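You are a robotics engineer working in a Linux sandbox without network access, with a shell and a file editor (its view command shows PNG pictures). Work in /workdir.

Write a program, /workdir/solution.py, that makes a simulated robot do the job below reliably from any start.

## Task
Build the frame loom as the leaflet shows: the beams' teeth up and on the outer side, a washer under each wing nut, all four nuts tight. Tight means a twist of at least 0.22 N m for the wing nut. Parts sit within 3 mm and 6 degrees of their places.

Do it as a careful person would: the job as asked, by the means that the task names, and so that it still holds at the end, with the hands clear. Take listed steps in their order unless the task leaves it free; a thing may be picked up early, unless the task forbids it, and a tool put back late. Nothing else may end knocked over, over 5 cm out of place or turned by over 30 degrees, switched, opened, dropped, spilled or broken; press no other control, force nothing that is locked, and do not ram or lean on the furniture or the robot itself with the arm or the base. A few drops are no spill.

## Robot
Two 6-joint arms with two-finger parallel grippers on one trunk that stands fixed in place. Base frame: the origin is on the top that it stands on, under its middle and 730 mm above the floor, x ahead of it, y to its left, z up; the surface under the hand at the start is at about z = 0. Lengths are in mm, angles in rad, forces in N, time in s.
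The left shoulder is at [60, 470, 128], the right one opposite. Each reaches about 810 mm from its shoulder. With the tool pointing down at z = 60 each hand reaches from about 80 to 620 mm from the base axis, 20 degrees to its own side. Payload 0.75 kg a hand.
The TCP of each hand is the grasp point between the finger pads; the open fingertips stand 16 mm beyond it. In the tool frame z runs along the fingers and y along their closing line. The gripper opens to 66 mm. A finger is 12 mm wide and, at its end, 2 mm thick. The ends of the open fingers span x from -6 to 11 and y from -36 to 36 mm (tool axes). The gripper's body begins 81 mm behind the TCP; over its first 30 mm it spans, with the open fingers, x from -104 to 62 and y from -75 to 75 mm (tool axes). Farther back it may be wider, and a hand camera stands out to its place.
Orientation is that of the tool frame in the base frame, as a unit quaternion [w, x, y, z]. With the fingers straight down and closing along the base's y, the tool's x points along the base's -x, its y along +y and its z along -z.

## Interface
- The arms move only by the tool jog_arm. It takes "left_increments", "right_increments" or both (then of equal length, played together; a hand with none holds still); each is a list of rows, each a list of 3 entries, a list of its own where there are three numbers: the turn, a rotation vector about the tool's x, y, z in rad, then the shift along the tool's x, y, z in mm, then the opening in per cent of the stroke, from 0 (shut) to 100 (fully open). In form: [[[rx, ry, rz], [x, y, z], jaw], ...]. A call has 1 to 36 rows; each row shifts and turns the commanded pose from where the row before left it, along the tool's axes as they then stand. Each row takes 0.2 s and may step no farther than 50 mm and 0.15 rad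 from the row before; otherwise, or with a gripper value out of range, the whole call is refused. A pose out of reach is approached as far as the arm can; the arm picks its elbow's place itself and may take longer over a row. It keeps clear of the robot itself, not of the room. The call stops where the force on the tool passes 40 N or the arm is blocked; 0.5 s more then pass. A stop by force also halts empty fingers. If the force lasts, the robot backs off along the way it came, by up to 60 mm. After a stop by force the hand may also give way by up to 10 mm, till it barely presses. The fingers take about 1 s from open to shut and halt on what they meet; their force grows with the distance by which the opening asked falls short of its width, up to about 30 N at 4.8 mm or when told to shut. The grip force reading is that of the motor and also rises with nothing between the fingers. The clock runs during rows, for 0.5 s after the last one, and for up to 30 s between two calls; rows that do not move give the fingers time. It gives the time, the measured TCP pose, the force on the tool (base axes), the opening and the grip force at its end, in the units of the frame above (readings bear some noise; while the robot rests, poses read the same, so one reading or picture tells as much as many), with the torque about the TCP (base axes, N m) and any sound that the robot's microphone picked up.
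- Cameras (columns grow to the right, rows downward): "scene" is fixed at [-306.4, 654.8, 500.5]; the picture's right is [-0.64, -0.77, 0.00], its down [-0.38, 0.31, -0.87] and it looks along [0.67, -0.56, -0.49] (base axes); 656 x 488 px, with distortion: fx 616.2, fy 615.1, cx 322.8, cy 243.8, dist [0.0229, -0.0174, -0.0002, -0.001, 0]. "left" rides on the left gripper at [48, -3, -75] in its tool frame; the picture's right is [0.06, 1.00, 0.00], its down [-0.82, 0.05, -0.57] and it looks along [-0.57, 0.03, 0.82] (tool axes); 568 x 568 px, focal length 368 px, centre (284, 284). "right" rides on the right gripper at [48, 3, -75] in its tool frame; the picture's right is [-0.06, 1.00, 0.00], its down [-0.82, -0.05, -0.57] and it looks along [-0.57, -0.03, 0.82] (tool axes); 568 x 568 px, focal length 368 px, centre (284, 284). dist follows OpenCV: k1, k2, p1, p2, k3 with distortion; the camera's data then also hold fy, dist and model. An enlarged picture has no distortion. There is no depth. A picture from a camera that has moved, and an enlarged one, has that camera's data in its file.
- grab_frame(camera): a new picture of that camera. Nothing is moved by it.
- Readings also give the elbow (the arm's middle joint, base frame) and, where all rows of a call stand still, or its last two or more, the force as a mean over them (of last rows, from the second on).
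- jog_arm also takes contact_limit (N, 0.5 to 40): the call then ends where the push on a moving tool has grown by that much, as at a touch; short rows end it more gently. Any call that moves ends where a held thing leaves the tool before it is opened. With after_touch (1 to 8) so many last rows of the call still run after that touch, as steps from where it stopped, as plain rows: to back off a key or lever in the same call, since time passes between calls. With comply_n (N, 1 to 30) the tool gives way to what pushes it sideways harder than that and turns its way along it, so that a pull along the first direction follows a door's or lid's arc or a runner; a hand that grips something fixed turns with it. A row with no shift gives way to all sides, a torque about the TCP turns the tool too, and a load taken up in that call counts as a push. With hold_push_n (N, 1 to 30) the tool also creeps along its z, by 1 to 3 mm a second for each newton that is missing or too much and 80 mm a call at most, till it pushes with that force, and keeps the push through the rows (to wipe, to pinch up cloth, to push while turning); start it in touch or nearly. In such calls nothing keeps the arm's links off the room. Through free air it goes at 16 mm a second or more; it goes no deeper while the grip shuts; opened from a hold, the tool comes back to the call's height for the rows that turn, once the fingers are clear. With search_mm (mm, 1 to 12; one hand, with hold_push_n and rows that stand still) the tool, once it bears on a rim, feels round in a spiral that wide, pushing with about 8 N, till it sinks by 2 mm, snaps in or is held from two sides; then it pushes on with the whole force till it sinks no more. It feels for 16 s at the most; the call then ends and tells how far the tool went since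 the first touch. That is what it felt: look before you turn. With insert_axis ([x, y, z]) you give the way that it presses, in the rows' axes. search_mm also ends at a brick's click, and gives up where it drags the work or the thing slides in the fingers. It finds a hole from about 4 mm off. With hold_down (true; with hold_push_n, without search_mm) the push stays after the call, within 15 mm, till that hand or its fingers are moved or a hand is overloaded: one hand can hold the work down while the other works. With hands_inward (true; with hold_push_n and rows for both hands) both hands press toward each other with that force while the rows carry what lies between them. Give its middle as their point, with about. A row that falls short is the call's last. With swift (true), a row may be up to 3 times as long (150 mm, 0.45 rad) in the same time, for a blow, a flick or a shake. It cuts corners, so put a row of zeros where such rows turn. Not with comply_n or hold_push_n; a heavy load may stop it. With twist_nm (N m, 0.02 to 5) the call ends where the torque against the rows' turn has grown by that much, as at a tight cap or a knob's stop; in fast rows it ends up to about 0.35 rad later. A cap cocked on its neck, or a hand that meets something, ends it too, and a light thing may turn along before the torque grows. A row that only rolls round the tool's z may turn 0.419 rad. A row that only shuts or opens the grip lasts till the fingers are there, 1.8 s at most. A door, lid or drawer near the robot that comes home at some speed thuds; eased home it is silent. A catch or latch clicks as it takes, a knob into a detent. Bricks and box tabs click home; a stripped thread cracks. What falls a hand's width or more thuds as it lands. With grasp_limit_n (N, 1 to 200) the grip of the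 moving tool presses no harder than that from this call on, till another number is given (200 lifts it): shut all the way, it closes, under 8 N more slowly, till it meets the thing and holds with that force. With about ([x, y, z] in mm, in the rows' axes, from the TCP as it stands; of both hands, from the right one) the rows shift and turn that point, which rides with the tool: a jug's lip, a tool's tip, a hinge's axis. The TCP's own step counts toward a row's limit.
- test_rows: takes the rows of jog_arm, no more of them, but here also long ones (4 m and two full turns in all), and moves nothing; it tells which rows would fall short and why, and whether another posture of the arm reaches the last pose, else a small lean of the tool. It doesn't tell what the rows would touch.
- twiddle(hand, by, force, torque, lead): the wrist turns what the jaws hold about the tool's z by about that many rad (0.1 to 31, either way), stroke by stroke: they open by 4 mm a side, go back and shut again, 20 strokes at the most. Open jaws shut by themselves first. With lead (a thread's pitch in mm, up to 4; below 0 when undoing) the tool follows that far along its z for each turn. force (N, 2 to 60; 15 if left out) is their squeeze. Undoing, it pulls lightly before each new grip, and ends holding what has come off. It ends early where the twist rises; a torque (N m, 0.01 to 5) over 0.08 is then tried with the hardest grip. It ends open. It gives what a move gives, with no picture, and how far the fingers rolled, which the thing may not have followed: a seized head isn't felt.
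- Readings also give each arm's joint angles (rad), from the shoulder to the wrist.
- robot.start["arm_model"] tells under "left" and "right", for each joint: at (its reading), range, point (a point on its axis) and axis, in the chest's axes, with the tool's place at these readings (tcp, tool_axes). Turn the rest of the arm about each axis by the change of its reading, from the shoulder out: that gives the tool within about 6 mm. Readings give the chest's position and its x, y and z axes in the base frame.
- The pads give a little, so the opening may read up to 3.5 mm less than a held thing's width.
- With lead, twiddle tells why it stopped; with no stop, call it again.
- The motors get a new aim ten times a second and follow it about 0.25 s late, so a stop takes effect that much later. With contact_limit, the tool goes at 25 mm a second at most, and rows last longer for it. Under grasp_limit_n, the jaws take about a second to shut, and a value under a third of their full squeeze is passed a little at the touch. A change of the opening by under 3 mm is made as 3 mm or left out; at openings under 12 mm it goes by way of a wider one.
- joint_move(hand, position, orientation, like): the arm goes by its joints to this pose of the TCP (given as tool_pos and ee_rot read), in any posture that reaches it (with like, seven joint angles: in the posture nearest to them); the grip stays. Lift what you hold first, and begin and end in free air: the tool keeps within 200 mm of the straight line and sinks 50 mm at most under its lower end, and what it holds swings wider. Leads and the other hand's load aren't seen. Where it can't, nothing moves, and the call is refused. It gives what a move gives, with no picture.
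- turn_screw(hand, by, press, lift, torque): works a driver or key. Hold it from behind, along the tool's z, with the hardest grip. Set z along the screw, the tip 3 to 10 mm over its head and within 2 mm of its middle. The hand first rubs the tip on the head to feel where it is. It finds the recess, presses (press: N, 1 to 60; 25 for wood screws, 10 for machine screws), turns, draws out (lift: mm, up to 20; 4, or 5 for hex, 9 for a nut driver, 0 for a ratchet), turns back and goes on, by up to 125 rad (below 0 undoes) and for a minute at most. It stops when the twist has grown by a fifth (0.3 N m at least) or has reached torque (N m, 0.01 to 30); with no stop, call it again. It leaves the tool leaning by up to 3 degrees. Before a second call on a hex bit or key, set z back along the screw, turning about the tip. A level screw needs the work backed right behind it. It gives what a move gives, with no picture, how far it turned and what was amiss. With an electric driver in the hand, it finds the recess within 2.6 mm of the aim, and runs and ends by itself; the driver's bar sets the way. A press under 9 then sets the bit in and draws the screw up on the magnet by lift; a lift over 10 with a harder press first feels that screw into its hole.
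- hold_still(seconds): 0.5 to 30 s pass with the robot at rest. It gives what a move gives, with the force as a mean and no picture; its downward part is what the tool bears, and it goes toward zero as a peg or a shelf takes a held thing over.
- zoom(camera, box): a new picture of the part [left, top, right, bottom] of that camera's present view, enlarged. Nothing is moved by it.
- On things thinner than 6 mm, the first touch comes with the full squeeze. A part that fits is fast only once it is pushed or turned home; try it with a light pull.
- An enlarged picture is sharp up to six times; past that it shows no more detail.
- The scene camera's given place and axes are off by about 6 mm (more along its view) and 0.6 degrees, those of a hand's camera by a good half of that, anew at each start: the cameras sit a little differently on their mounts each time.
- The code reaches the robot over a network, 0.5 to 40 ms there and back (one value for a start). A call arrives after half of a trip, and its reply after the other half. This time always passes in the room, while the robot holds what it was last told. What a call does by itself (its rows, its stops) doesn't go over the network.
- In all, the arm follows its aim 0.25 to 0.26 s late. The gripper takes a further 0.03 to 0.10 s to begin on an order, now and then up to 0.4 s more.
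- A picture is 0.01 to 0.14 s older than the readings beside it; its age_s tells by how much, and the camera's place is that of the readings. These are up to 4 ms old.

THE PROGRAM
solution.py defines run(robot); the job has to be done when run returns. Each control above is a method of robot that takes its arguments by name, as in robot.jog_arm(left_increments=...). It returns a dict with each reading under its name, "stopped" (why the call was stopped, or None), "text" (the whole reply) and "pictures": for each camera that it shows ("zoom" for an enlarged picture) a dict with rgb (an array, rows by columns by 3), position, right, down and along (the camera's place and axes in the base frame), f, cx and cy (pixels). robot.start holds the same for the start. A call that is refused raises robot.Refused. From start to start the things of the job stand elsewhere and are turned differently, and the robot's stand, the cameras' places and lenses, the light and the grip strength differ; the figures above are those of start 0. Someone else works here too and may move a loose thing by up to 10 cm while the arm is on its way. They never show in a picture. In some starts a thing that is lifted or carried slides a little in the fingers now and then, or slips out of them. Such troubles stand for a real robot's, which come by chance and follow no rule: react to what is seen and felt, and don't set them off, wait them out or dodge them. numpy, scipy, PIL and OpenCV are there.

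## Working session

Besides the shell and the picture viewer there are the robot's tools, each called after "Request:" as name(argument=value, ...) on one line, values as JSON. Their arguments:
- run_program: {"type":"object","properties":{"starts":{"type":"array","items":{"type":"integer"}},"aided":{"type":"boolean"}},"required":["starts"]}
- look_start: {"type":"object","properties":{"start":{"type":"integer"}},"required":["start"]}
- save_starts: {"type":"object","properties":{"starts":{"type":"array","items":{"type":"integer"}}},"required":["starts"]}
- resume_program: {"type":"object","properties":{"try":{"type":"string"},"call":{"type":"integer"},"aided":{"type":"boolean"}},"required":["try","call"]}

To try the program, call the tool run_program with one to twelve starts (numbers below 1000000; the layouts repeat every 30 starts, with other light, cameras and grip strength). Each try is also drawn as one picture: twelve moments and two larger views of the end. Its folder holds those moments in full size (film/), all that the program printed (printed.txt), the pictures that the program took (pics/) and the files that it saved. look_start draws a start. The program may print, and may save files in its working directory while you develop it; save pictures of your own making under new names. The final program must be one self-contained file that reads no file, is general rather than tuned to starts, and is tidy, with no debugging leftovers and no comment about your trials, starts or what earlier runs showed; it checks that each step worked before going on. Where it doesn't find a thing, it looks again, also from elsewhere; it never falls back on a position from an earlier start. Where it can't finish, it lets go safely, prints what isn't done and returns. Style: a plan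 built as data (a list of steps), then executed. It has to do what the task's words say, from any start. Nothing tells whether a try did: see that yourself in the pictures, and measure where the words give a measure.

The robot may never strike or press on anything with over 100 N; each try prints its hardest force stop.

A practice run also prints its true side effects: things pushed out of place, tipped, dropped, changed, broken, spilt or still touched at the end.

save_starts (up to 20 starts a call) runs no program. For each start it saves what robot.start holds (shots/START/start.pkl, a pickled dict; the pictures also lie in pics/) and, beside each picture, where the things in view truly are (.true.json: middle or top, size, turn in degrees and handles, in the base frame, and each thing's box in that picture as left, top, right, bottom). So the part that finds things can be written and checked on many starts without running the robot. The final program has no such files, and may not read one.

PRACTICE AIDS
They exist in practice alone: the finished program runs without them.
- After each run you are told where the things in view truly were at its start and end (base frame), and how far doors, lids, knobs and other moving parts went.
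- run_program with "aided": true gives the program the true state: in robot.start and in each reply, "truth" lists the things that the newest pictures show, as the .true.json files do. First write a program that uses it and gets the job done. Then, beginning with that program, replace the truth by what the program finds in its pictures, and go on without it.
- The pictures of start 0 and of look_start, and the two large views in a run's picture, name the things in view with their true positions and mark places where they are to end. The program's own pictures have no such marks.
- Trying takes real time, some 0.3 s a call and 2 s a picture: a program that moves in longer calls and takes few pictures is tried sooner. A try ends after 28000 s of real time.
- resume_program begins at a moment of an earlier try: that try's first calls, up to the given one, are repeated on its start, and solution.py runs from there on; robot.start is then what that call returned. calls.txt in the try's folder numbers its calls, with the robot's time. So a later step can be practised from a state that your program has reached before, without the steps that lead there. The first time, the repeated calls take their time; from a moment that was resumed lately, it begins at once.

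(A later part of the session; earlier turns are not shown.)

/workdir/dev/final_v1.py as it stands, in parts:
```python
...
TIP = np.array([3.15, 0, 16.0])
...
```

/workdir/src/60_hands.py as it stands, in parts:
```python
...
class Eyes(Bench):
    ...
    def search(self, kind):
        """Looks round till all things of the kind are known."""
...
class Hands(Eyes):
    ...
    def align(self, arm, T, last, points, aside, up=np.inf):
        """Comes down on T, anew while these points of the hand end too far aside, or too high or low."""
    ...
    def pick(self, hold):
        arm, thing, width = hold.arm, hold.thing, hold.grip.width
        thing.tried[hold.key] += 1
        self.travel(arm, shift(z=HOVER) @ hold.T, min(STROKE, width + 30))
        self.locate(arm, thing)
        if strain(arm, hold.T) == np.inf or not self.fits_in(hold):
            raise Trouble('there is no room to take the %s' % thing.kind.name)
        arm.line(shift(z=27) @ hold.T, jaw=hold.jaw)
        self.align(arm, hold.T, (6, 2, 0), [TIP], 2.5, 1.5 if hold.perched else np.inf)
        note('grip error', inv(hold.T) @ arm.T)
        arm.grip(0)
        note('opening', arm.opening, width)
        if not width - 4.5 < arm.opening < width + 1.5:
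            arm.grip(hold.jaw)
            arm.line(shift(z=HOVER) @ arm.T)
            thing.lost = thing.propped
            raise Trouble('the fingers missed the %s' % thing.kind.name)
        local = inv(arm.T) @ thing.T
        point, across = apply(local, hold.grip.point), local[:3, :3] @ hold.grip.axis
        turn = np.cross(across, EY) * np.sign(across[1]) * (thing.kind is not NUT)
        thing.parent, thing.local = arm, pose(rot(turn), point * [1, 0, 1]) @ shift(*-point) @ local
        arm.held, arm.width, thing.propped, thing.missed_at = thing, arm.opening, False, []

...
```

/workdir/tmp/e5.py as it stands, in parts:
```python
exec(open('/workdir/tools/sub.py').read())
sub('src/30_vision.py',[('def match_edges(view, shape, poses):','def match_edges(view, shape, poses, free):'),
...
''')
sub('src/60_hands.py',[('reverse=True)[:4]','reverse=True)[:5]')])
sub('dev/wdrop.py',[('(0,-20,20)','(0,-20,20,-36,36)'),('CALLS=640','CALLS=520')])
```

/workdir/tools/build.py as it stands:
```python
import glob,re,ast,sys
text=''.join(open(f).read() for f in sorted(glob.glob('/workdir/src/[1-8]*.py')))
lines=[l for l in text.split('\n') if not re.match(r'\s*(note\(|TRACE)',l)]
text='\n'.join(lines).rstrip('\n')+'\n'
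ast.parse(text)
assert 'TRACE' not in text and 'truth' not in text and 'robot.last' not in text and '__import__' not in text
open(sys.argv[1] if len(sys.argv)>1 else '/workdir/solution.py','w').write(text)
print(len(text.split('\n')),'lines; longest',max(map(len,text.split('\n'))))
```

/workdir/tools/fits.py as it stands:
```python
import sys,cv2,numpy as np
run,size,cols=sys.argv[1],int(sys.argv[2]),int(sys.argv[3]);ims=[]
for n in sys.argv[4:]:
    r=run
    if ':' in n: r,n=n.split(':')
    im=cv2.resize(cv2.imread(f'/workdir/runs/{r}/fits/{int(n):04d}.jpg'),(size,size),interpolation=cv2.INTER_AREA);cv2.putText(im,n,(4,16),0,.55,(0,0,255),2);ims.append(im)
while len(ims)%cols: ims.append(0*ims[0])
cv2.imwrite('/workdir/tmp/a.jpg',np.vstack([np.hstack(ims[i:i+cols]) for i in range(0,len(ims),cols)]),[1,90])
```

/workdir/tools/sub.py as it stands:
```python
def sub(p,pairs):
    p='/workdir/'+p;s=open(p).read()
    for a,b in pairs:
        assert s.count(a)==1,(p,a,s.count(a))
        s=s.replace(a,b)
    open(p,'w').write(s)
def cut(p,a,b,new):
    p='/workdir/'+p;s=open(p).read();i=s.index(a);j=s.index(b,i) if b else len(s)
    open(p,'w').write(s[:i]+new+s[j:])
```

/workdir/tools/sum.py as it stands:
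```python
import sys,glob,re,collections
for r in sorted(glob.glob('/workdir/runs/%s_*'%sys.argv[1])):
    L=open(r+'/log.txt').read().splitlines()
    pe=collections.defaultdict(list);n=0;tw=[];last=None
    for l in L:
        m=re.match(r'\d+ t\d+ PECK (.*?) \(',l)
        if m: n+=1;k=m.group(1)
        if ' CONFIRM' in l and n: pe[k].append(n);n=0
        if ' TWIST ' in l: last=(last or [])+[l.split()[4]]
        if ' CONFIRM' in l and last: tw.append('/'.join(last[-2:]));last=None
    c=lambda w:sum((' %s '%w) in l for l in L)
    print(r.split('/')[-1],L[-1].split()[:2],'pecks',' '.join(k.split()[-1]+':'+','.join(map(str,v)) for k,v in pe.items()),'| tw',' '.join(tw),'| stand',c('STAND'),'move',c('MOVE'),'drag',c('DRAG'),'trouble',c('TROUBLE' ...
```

```bash
cd /workdir; python3 tools/sum.py 053 | cut -c1-220; awk '/STEP washer 4/,/STEP wing nut 1/' runs/053_start135/log.txt | grep -vE "creep|travel|doubt" | cut -c1-200 | head -120
```

```text
053_start103 ['1486', 't1948'] pecks beam:1,1 washer:1,1,2,2 nut:1,1,1,1 stick:1 block:1,1 bar:1 | tw 0.34/0.42 0.34/0.39 0.32/0.36 0.28/0.35 | stand 8 move 12 drag 0 trouble 11
053_start108 ['1232', 't1661'] pecks beam:1,2 washer:1,1,1,4 nut:1,1,1,1 stick:1 block:1,1 bar:1 | tw 0.31/0.39 0.33/0.34 0.32/0.34 0.33/0.44 | stand 4 move 1 drag 0 trouble 1
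053_start133 ['1165', 't1575'] pecks beam:1,1 washer:1,1,1,1 nut:1,1,1,1 stick:1 block:1,1 bar:1 | tw 0.38/0.41 0.31/0.40 0.32/0.35 0.33/0.37 | stand 4 move 4 drag 0 trouble 1
053_start135 ['2354', 't2940'] pecks beam:1,2 washer:1,1,2,1 nut:1,1,1,2 stick:1 block:1,1 bar:1 | tw 0.31/0.37 0.31/0.33 0.30/0.33 0.30/0.35 | stand 4 move 9 drag 4 trouble 21
053_start138 ['1177', 't1580'] pecks beam:1,1 washer:1,2,1,1 nut:1,1,1,2 stick:1 block:1,1 bar:1 | tw 0.31/0.35 0.31/0.40 0.30/0.37 0.32/0.38 | stand 5 move 1 drag 0 trouble 2
053_start163 ['1363', 't1840'] pecks beam:1,1 washer:1,1,1,1 nut:1,3,1,1 stick:1 block:1,1 bar:1 | tw 0.33/0.42 0.33/0.35 0.28/0.40 0.29/0.37 | stand 4 move 6 drag 0 trouble 3
053_start168 ['1145', 't1566'] pecks beam:2,1 washer:1,1,1,1 nut:1,1,1,1 stick:1 block:2,1 bar:1 | tw 0.29/0.35 0.34/0.41 0.30/0.39 0.28/0.37 | stand 5 move 1 drag 0 trouble 1
053_start99 ['1157', 't1556'] pecks beam:1,1 washer:1,1,2,1 nut:1,1,1,1 stick:1 block:1,1 bar:1 | tw 0.29/0.40 0.34/0.44 0.31/0.34 0.32/0.35 | stand 6 move 2 drag 0 trouble 3
446 t581 STEP washer 4
450 t589 fit washer share 0.92 firm 0.91 220 [-0.49 0.73 -0.11 -0.01 0.60 0.00]
455 t594 ALIGN 1.76 -0.92
455 t594 grip error (0.3 -1.7 0.9|0.3 -0.2 -0.0)
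456 t600 opening 6.10 18
458 t602 TROUBLE washer 4 the fingers missed the washer 
464 t610 fit washer share 0.16 firm 0.11 42 [-1.27 4.21 0.00 -0.00 -0.01 -0.00]
467 t611 found washer (439.4 -61.9 21.4|65.3 71.5 -65.5) 0.97 0.97 105 True [9.32 4.15 5.56] 
467 t611 TROUBLE washer 4 the washer is not where it was 
470 t614 DRAG washer right [439.46 -62.66 21.39] [30.31 -17.50 0.00]
473 t620 fit washer share 0.40 firm 0.27 75 [0.64 -2.97 3.47 -3.69 -0.28 -5.23]
480 t620 TROUBLE washer 4 the washer is not where it was 
509 t655 found washer (437.3 -58.5 20.3|22.5 12.9 -118.5) 0.82 0.82 64 True [-2.08 3.35 -1.06] 
513 t662 fit washer share 0.16 firm 0.14 46 [-1.89 -0.62 6.60 2.25 1.52 0.08]
517 t663 found washer (485.7 -36.7 8.2|-74.9 44.0 99.7) 0.92 0.57 80 True [48.36 21.82 -12.12] 
517 t663 TROUBLE washer 4 the washer is not where it was 
524 t675 fit washer share 0.50 firm 0.61 9 [0.37 2.93 -0.93 0.82 0.82 -0.79]
531 t676 TROUBLE washer 4 the washer is not where it was 
655 t806 found washer (439.2 -62.2 16.7|-5.9 4.5 105.2) 0.84 0.84 97 True [-46.50 -25.52 8.53] 
660 t822 fit washer share 0.10 firm 0.10 27 [1.49 4.06 3.55 -1.57 4.90 0.01]
667 t823 TROUBLE washer 4 the washer is not where it was 
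673 t832 found wing nut (396.2 -120.8 14.9|64.5 76.0 76.6) 0.97 0.94 28 False [4.10 -3.55 -0.02] 
794 t960 found washer (439.1 -62.4 16.0|0.1 0.2 -61.7) 0.81 0.77 87 False [-0.09 -0.14 -0.74] 
798 t970 fit washer share 0.12 firm 0.13 29 [-2.64 -4.23 -0.00 0.01 0.01 -0.00]
800 t971 found wing nut (395.6 -120.9 14.6|78.1 69.1 90.7) 0.95 0.92 76 False [-0.61 -0.10 -0.35] 
805 t971 TROUBLE washer 4 the washer is not where it was 
854 t1021 found washer (436.6 -57.0 21.8|23.3 13.4 -118.3) 0.87 0.83 65 True [-2.45 5.37 5.82] 
858 t1028 fit washer share 0.15 firm 0.16 41 [-1.92 0.34 0.79 0.11 0.04 0.03]
865 t1029 TROUBLE washer 4 the washer is not where it was 
1008 t1172 found washer (445.7 -74.2 10.8|-74.6 64.8 75.6) 0.97 0.97 65 True [9.11 -17.17 -11.06] 
1008 t1172 DRAG washer right [445.62 -73.37 10.77] [34.10 7.87 0.00]
1012 t1180 fit washer share 0.06 firm 0.08 8 [-1.60 1.63 -0.30 -0.37 -0.06 0.46]
1019 t1181 TROUBLE washer 4 the washer is not where it was 
1154 t1317 found washer (445.4 -73.5 10.7|-74.6 64.8 75.5) 0.97 0.95 62 True [-0.34 0.69 -0.11] 
1154 t1317 DRAG washer right [445.28 -72.68 10.66] [34.10 7.87 0.00]
1158 t1325 fit washer share 0.31 firm 0.30 38 [-6.55 1.50 -2.06 -1.77 0.60 -1.87]
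1165 t1326 TROUBLE washer 4 the washer is not where it was 
1318 t1479 found washer (441.8 -65.7 13.6|-57.5 9.4 151.9) 0.90 0.91 66 True [-3.61 7.78 2.98] 
1323 t1492 fit washer share 0.19 firm 0.20 42 [-0.38 -4.06 -2.10 0.06 0.53 0.43]
1327 t1493 found washer (440.9 -63.2 26.7|-70.4 65.8 73.2) 0.88 0.88 107 True [-0.84 2.46 13.09] 
1327 t1493 TROUBLE washer 4 the washer is not where it was 
1330 t1496 MOVE washer right [440.88 -62.43 26.75] -> (318.0 -18.6 6.9|-39.0 39.0 83.7)
1333 t1534 fit washer share 0.58 firm 0.56 103 [-1.47 2.18 -5.08 -3.91 1.90 1.68]
1333 t1534 TROUBLE washer 4 there is no room to take the washer 
1336 t1536 MOVE washer left [439.39 -60.25 21.63] -> (185.4 -6.0 6.9|0.0 50.0 0.0)
1340 t1545 fit washer share 0.54 firm 0.52 74 [1.72 -0.49 2.46 -5.29 0.27 7.26]
1343 t1546 found washer (441.1 -59.8 28.3|62.2 68.3 -67.3) 0.67 0.65 83 True [1.62 1.22 6.70] 
1343 t1546 TROUBLE washer 4 the washer is not where it was 
1350 t1557 fit washer share 0.76 firm 0.74 68 [-0.91 -3.30 -5.83 3.95 0.98 -0.68]
1350 t1557 TROUBLE washer 4 there is no room to take the washer 
1356 t1562 fit washer share 0.88 firm 0.85 50 [1.87 0.84 -0.70 -0.05 -0.30 -0.15]
1361 t1568 ALIGN 0.66 -0.51
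1361 t1568 grip error (-0.8 0.0 0.1|0.0 -0.2 0.1)
1362 t1569 opening 0.00 18
1364 t1571 REBASE [-0.16 -0.71 -2.58 0.30 1.08 0.51] 0.75
1364 t1571 TROUBLE washer 4 the fingers missed the washer 
1396 t1608 found washer (434.3 -50.6 8.0|0.0 0.0 -68.3) 0.85 0.82 74 False [-7.75 11.71 -13.83] 
1400 t1616 fit washer share 0.87 firm 0.85 212 [-0.25 0.20 -0.10 -0.45 0.19 -0.00]
1405 t1621 ALIGN 0.82 1.98
1405 t1621 grip error (-1.4 0.4 -1.6|0.2 0.1 0.4)
1406 t1622 opening 15.60 18
1410 t1626 fit washer share 0.99 firm 0.99 139 [-0.77 2.27 0.79 -1.16 -0.22 0.03]
1410 t1626 in hand (5.9 0.1 15.7|165.7 -44.4 -31.1)
1412 t1626 fit heddle block share 0.99 firm 0.98 393 [-0.38 -0.30 -0.18 0.07 0.15 -0.13]
1417 t1632 ALIGN 0.87 2.14
1422 t1638 ALIGN 1.15 1.51
1427 t1644 ALIGN 1.80 1.70
1432 t1649 ALIGN 0.50 1.80
1439 t1662 fit washer share 0.97 firm 0.95 261 [-0.40 0.63 -0.08 0.05 0.04 0.00]
1444 t1668 ALIGN 0.60 -0.45
1444 t1668 grip error (0.5 0.1 0.5|-0.4 0.2 -0.3)
1445 t1669 opening 15.60 18
1449 t1674 fit washer share 0.87 firm 0.85 152 [0.00 0.12 -0.05 2.59 -3.55 0.03]
1449 t1674 in hand (2.2 -0.1 11.0|-124.6 -124.6 2.7)
1450 t1674 fit frame share 0.94 firm 0.88 111 [-0.01 -0.31 0.93 0.22 -0.33 -0.01]
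1455 t1679 ALIGN 0.73 2.00
1456 t1682 PECK washer (0, 0) 3.15 [-2.50 -0.50 5.50]
1457 t1683 HOME 6.19 5.84 [-2.10 2.20 6.20]
1462 t1686 fit frame share 0.97 firm 0.95 150 [-0.10 0.26 -0.43 -0.17 -0.07 -0.05]
1463 t1686 fit washer share 1.00 firm 1.00 230 [-0.67 -0.00 -0.45 0.69 -1.30 0.00]
1463 t1686 CONFIRM washer True (-0.2 -0.6 -0.5|1.4 0.3 -0.0) 36.00
1463 t1686 SAVED 7 cpu 452 rss 196
1463 t1686 STEP wing nut 1
```

```bash
cd /workdir && awk '/STEP washer 4/,/TROUBLE washer 4/' runs/053_start135/log.txt | cut -c1-220; awk '/STEP washer 3/,/STEP washer 4/' runs/053_start135/log.txt | grep -E "travel|ALIGN|grip error|opening|fit washer" | head; python3 tools/fits.py 053_start135 400 4 450 464 473 513 660 798 858 1012 1158 1323 1333 1340 1350 1356 1400 1410
```

```text
446 t581 STEP washer 4
446 t581 travel left (260.0 470.0 230.0|0.0 180.0 0.0) room 14.00 1
447 t585 travel right (429.1 -66.9 75.0|-10.9 159.7 1.9) room 14.00 1
450 t589 fit washer share 0.92 firm 0.91 220 [-0.49 0.73 -0.11 -0.01 0.60 0.00]
453 t592   creep [-0.53 0.75 -6.53 -0.01 -0.00 0.04] -> [0.03 -0.32 0.28 -0.06 -0.03 0.08] lag [0.35 -0.45 -0.36 0.04 0.10 -0.31] [1.00 1.00 1.00 -1.00 -1.00 1.00]
454 t593   creep [0.03 -0.32 -3.72 -0.06 -0.03 0.08] -> [0.18 -0.90 0.34 -0.15 -0.16 -0.09] lag [0.38 -0.55 -0.20 -0.30 0.12 -0.04] [1.00 1.00 1.00 -1.00 -1.00 1.00]
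455 t594   creep [0.18 -0.90 -1.66 -0.15 -0.16 -0.09] -> [-0.33 1.73 0.92 0.24 0.18 0.05] lag [0.41 -0.49 -0.55 0.11 0.27 -0.29] [1.00 1.00 1.00 -1.00 -1.00 1.00]
455 t594 ALIGN 1.76 -0.92
455 t594 grip error (0.3 -1.7 0.9|0.3 -0.2 -0.0)
456 t600 opening 6.10 18
458 t602 TROUBLE washer 4 the fingers missed the washer 
366 t486 travel left (260.0 470.0 230.0|0.0 180.0 0.0) room 14.00 1
367 t490 travel right (389.9 -72.3 74.8|12.3 -179.6 0.0) room 14.00 1
370 t494 fit washer share 0.88 firm 0.78 238 [-0.09 0.66 -0.15 -0.03 0.49 0.00]
375 t500 ALIGN 1.70 -0.30
375 t500 grip error (1.1 -1.1 0.3|0.4 0.1 -0.1)
376 t501 opening 16.70 18
376 t501 travel right (242.3 -23.8 75.7|-143.9 108.1 0.0) room 14.00 2
381 t508 fit washer share 0.85 firm 0.68 158 [-0.11 0.74 -0.06 -6.35 0.13 -0.01]
388 t515 ALIGN 0.74 1.03
391 t518 travel right (260.0 -470.0 230.0|0.0 180.0 0.0) room 14.00 1
```

View /workdir/tmp/a.jpg

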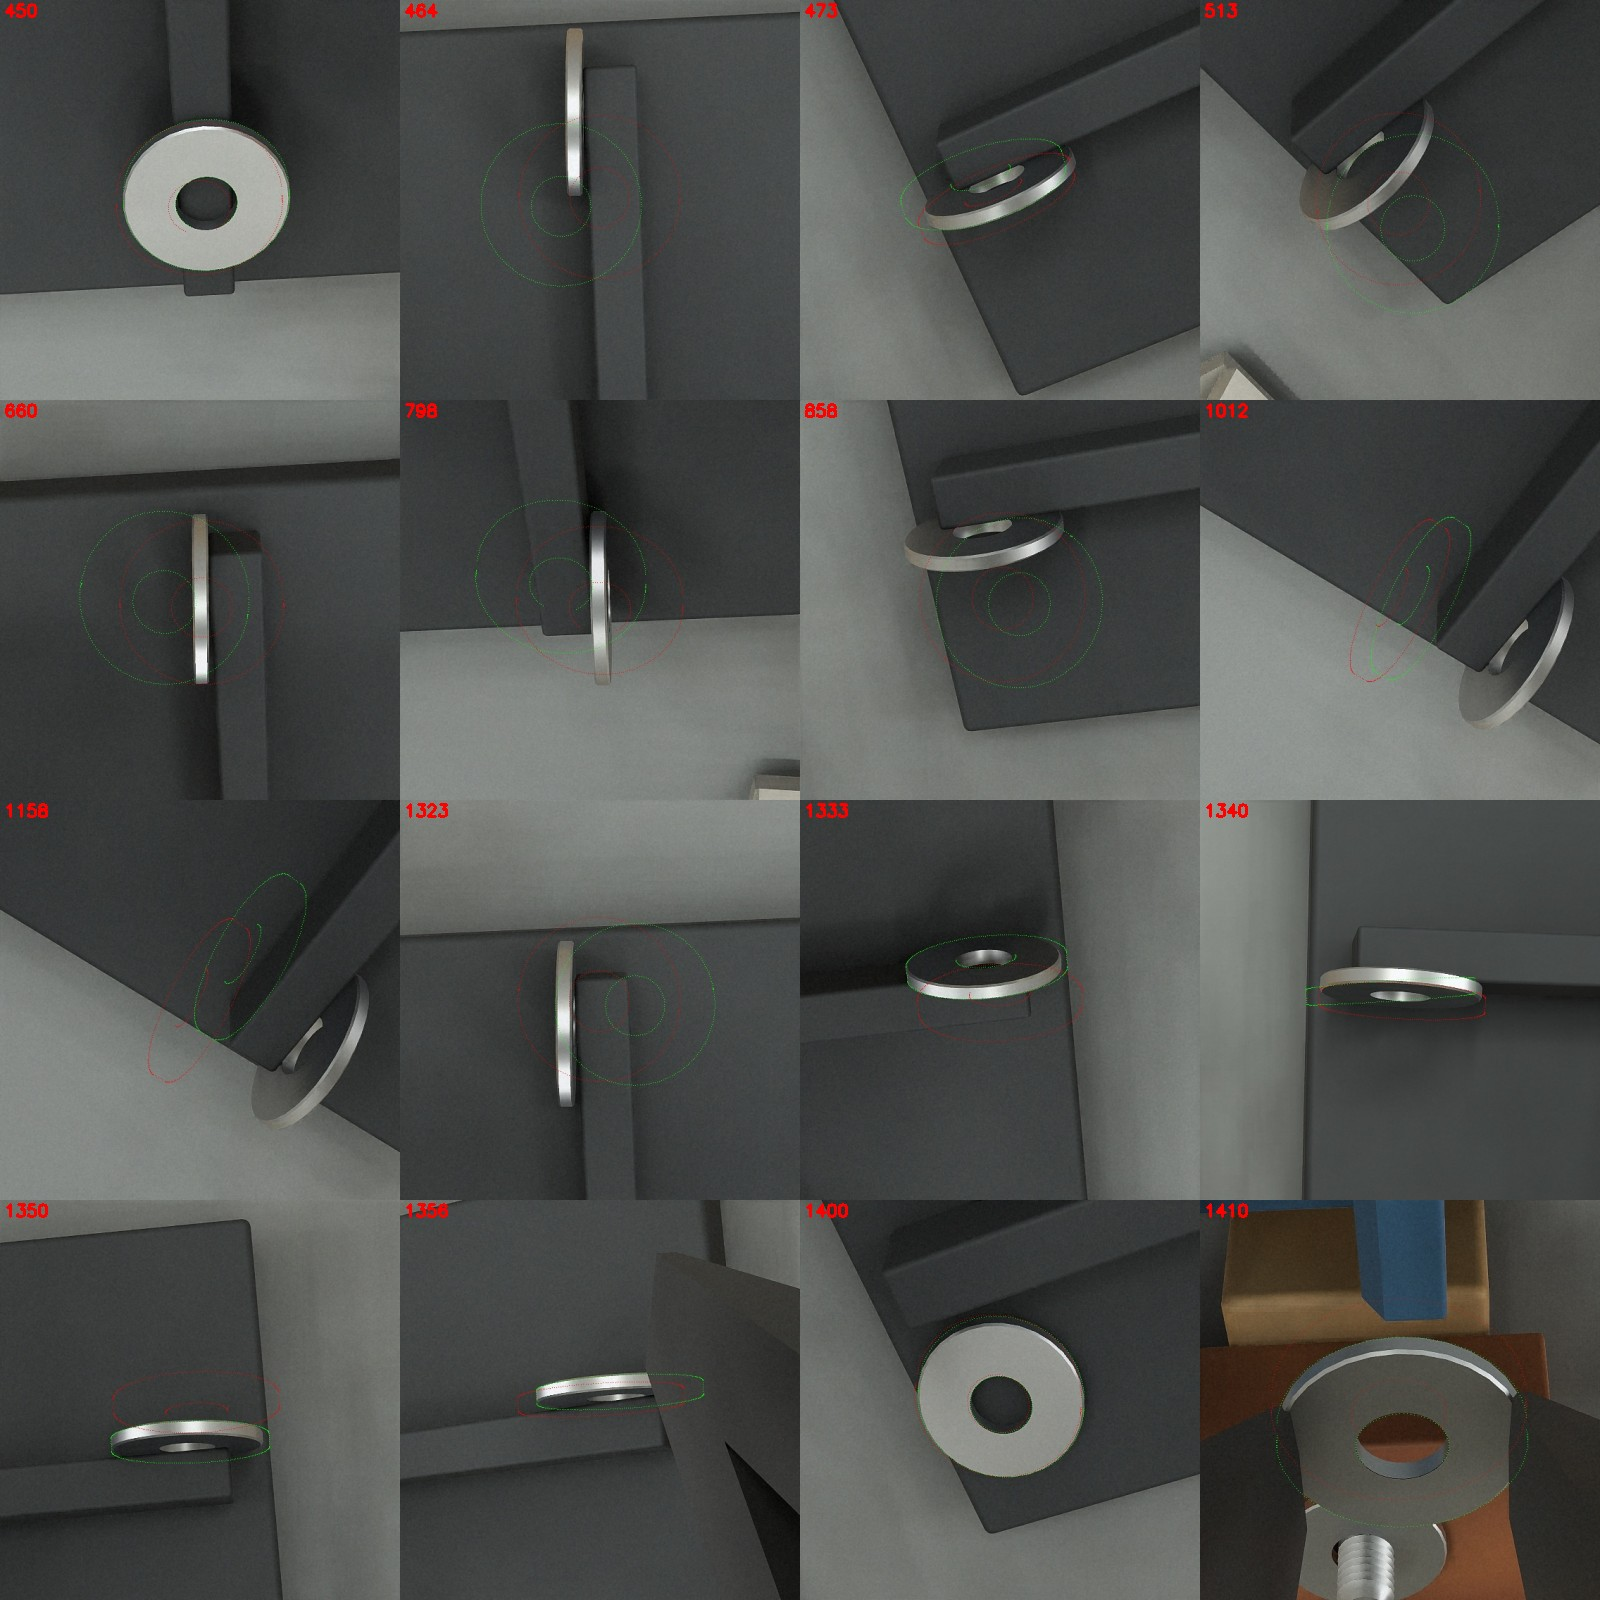

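```bash
cd /workdir && cat > tmp/st.py <<'E'
import glob,re,numpy as np
R=[]
for f in sorted(glob.glob('runs/0[45]*/log.txt')):
    if int(f[5:8])<44: continue
    L=open(f).read().split('\n')
    for i,l in enumerate(L):
        m=re.search(r'opening (\S+) 18$',l)
        if m and 'grip error' in L[i-1]:
            e=list(map(float,re.findall(r'-?\d+\.\d+',L[i-1])))[:3]
            side=[x for x in L[:i] if ' travel ' in x][-1].split()[3]
            R.append((f[5:-8],l.split()[0],side,*e,float(m.group(1))))
y=np.array([abs(r[4]) for r in R]);bad=np.array([r[6]<13.5 for r in R])
for a,b in((0,.5),(.5,1),(1,1.5),(1.5,2),(2,9)): k=(y>=a)&(y<b);print(a,b,k.sum(),bad[k].sum())
for r in R:
    if r[6]<13.5: print(r)
E
python3 tmp/st.py
```

```text
0 0.5 235 2
0.5 1 143 0
1 1.5 52 0
1.5 2 6 1
2 9 2 0
('048_start85', '605', 'right', -1.6, 0.4, -3.2, 0.0)
('053_start135', '456', 'right', 0.3, -1.7, 0.9, 6.1)
('053_start135', '1362', 'right', -0.8, 0.0, 0.1, 0.0)
```

```bash
cd /workdir && cat > tmp/e.py <<'E'
exec(open('/workdir/tools/sub.py').read())
sub('src/60_hands.py',[
("        self.align(arm, hold.T, (6, 2, 0), [TIP], 2.5, 1.5 if hold.perched else np.inf)\n",
 "        aside, up = (1.4, 1.5) if hold.perched else (2.5, np.inf)\n        self.align(arm, hold.T, (6, 2, 0), [TIP], aside, up)\n"),
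])
E
python3 tmp/e.py && python3 dev/fake.py 13 15 && python3 tools/build.py && cp solution.py dev/final_v2.py && diff dev/final_v1.py dev/final_v2.py
```

```text
13 7s 549 F:-70,90,-12 M:nutl F:-70,90,-12 M:stickl F:-70,90,-12 M:blockr p p p p S:nutr36/22/4 S:nutr-36/22/4 S:nutr-36/15/1 M:nutr S:nutr36/22/3 M:blockr
15 8s 515 F:-10,10,12 M:blockr p p p p S:nutr-36/22/3 S:nutr-36/22/4 S:nutr36/22/4 D:nutr S:nutr-36/22/3 M:blockr
2322 lines; longest 134
1036c1036
< BEARERS = BOARD, FRAME, WARP_BEAM, BLOCK
---
> BEARERS = BOARD, FRAME, WARP_BEAM, STICK, BLOCK
1080a1081,1084
> def overlap(outlines, others):
>     return any(cv2.intersectConvexConvex(a, b)[0] > 0 for a, b in product(outlines, others))
> 
> 
1168,1169c1172,1173
<     def level_at(self, kind, view, pixel):
<         """The height at which a thing lies that shows at this pixel."""
---
>     def level_at(self, kind, view, pixel, rim=0.0):
>         """The height at which a thing lies that shows at this pixel, if the tops under it reach farther by rim."""
1176c1180
<                     if np.ptp(corners, axis=0)[:2].min() > 19 and cv2.pointPolygonTest(outline_of(top), point[:2], False) > 0:
---
>                     if np.ptp(corners, axis=0)[:2].min() > 19 and cv2.pointPolygonTest(outline_of(top), point[:2], True) > -rim:
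1302a1307
>             self.things[-1].propped = f.propped
1311,1314c1316,1320
<     def gather(self, views, through=(BOARD,)):
<         """Adds the things that are missing and show in these pictures, also on top of the kinds in through."""
<         for kind, view in product(KINDS, views):
<             fallen = bool(kind.grips) and kind is not FRAME and any(thing.lost for thing in self.all(kind))
---
>     def gather(self, views):
>         """Adds the things that are missing and show in these pictures: first in the open, then on top of others."""
>         for through, kind, view in product(((BOARD,), BEARERS), KINDS, views):
>             astray = any(thing.lost for thing in self.all(kind)) or kind is NUT and through is BEARERS
>             fallen = astray and bool(kind.grips) and kind is not FRAME
1479d1484
<         self.gather([view], BEARERS)
1534c1539
<             level = self.level_at(kind, view, view.pixels(thing.middle)[0])
---
>             levels = {self.level_at(kind, view, view.pixels(thing.middle)[0], rim) for rim in (-20, 0, 20)}
1536c1541
<             guesses = match(view, kind, rests, thing.middle, free, level) or guesses
---
>             guesses = [T for z in levels for T in match(view, kind, rests, thing.middle, free, z)] or guesses
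1670c1675,1676
<         self.align(arm, hold.T, (6, 2, 0), [TIP], 2.5, 1.5 if hold.perched else np.inf)
---
>         aside, up = (1.4, 1.5) if hold.perched else (2.5, np.inf)
>         self.align(arm, hold.T, (6, 2, 0), [TIP], aside, up)
2205c2211
<         """A workable place for the frame with little in its way; also what it sweeps over, and what lies there."""
---
>         """A workable place for the frame with little in its way, what it sweeps over, and what to clear, top first."""
2214,2215c2220
<                 met = [thing for thing, outlines in others
<                        if any(cv2.intersectConvexConvex(sweep, outline)[0] > 0 for outline in outlines)]
---
>                 met = [thing for thing, outlines in others if overlap([sweep], outlines)]
2221c2226,2228
<         return min(ways, key=lambda way: way[0])[1:]
---
>         _, T, sweep, met = min(ways, key=lambda way: way[0])
>         on_top = [nut for nut in self.loose(NUT) if any(overlap(nut.footprints(), thing.footprints()) for thing in met)]
>         return T, sweep, on_top + met
```

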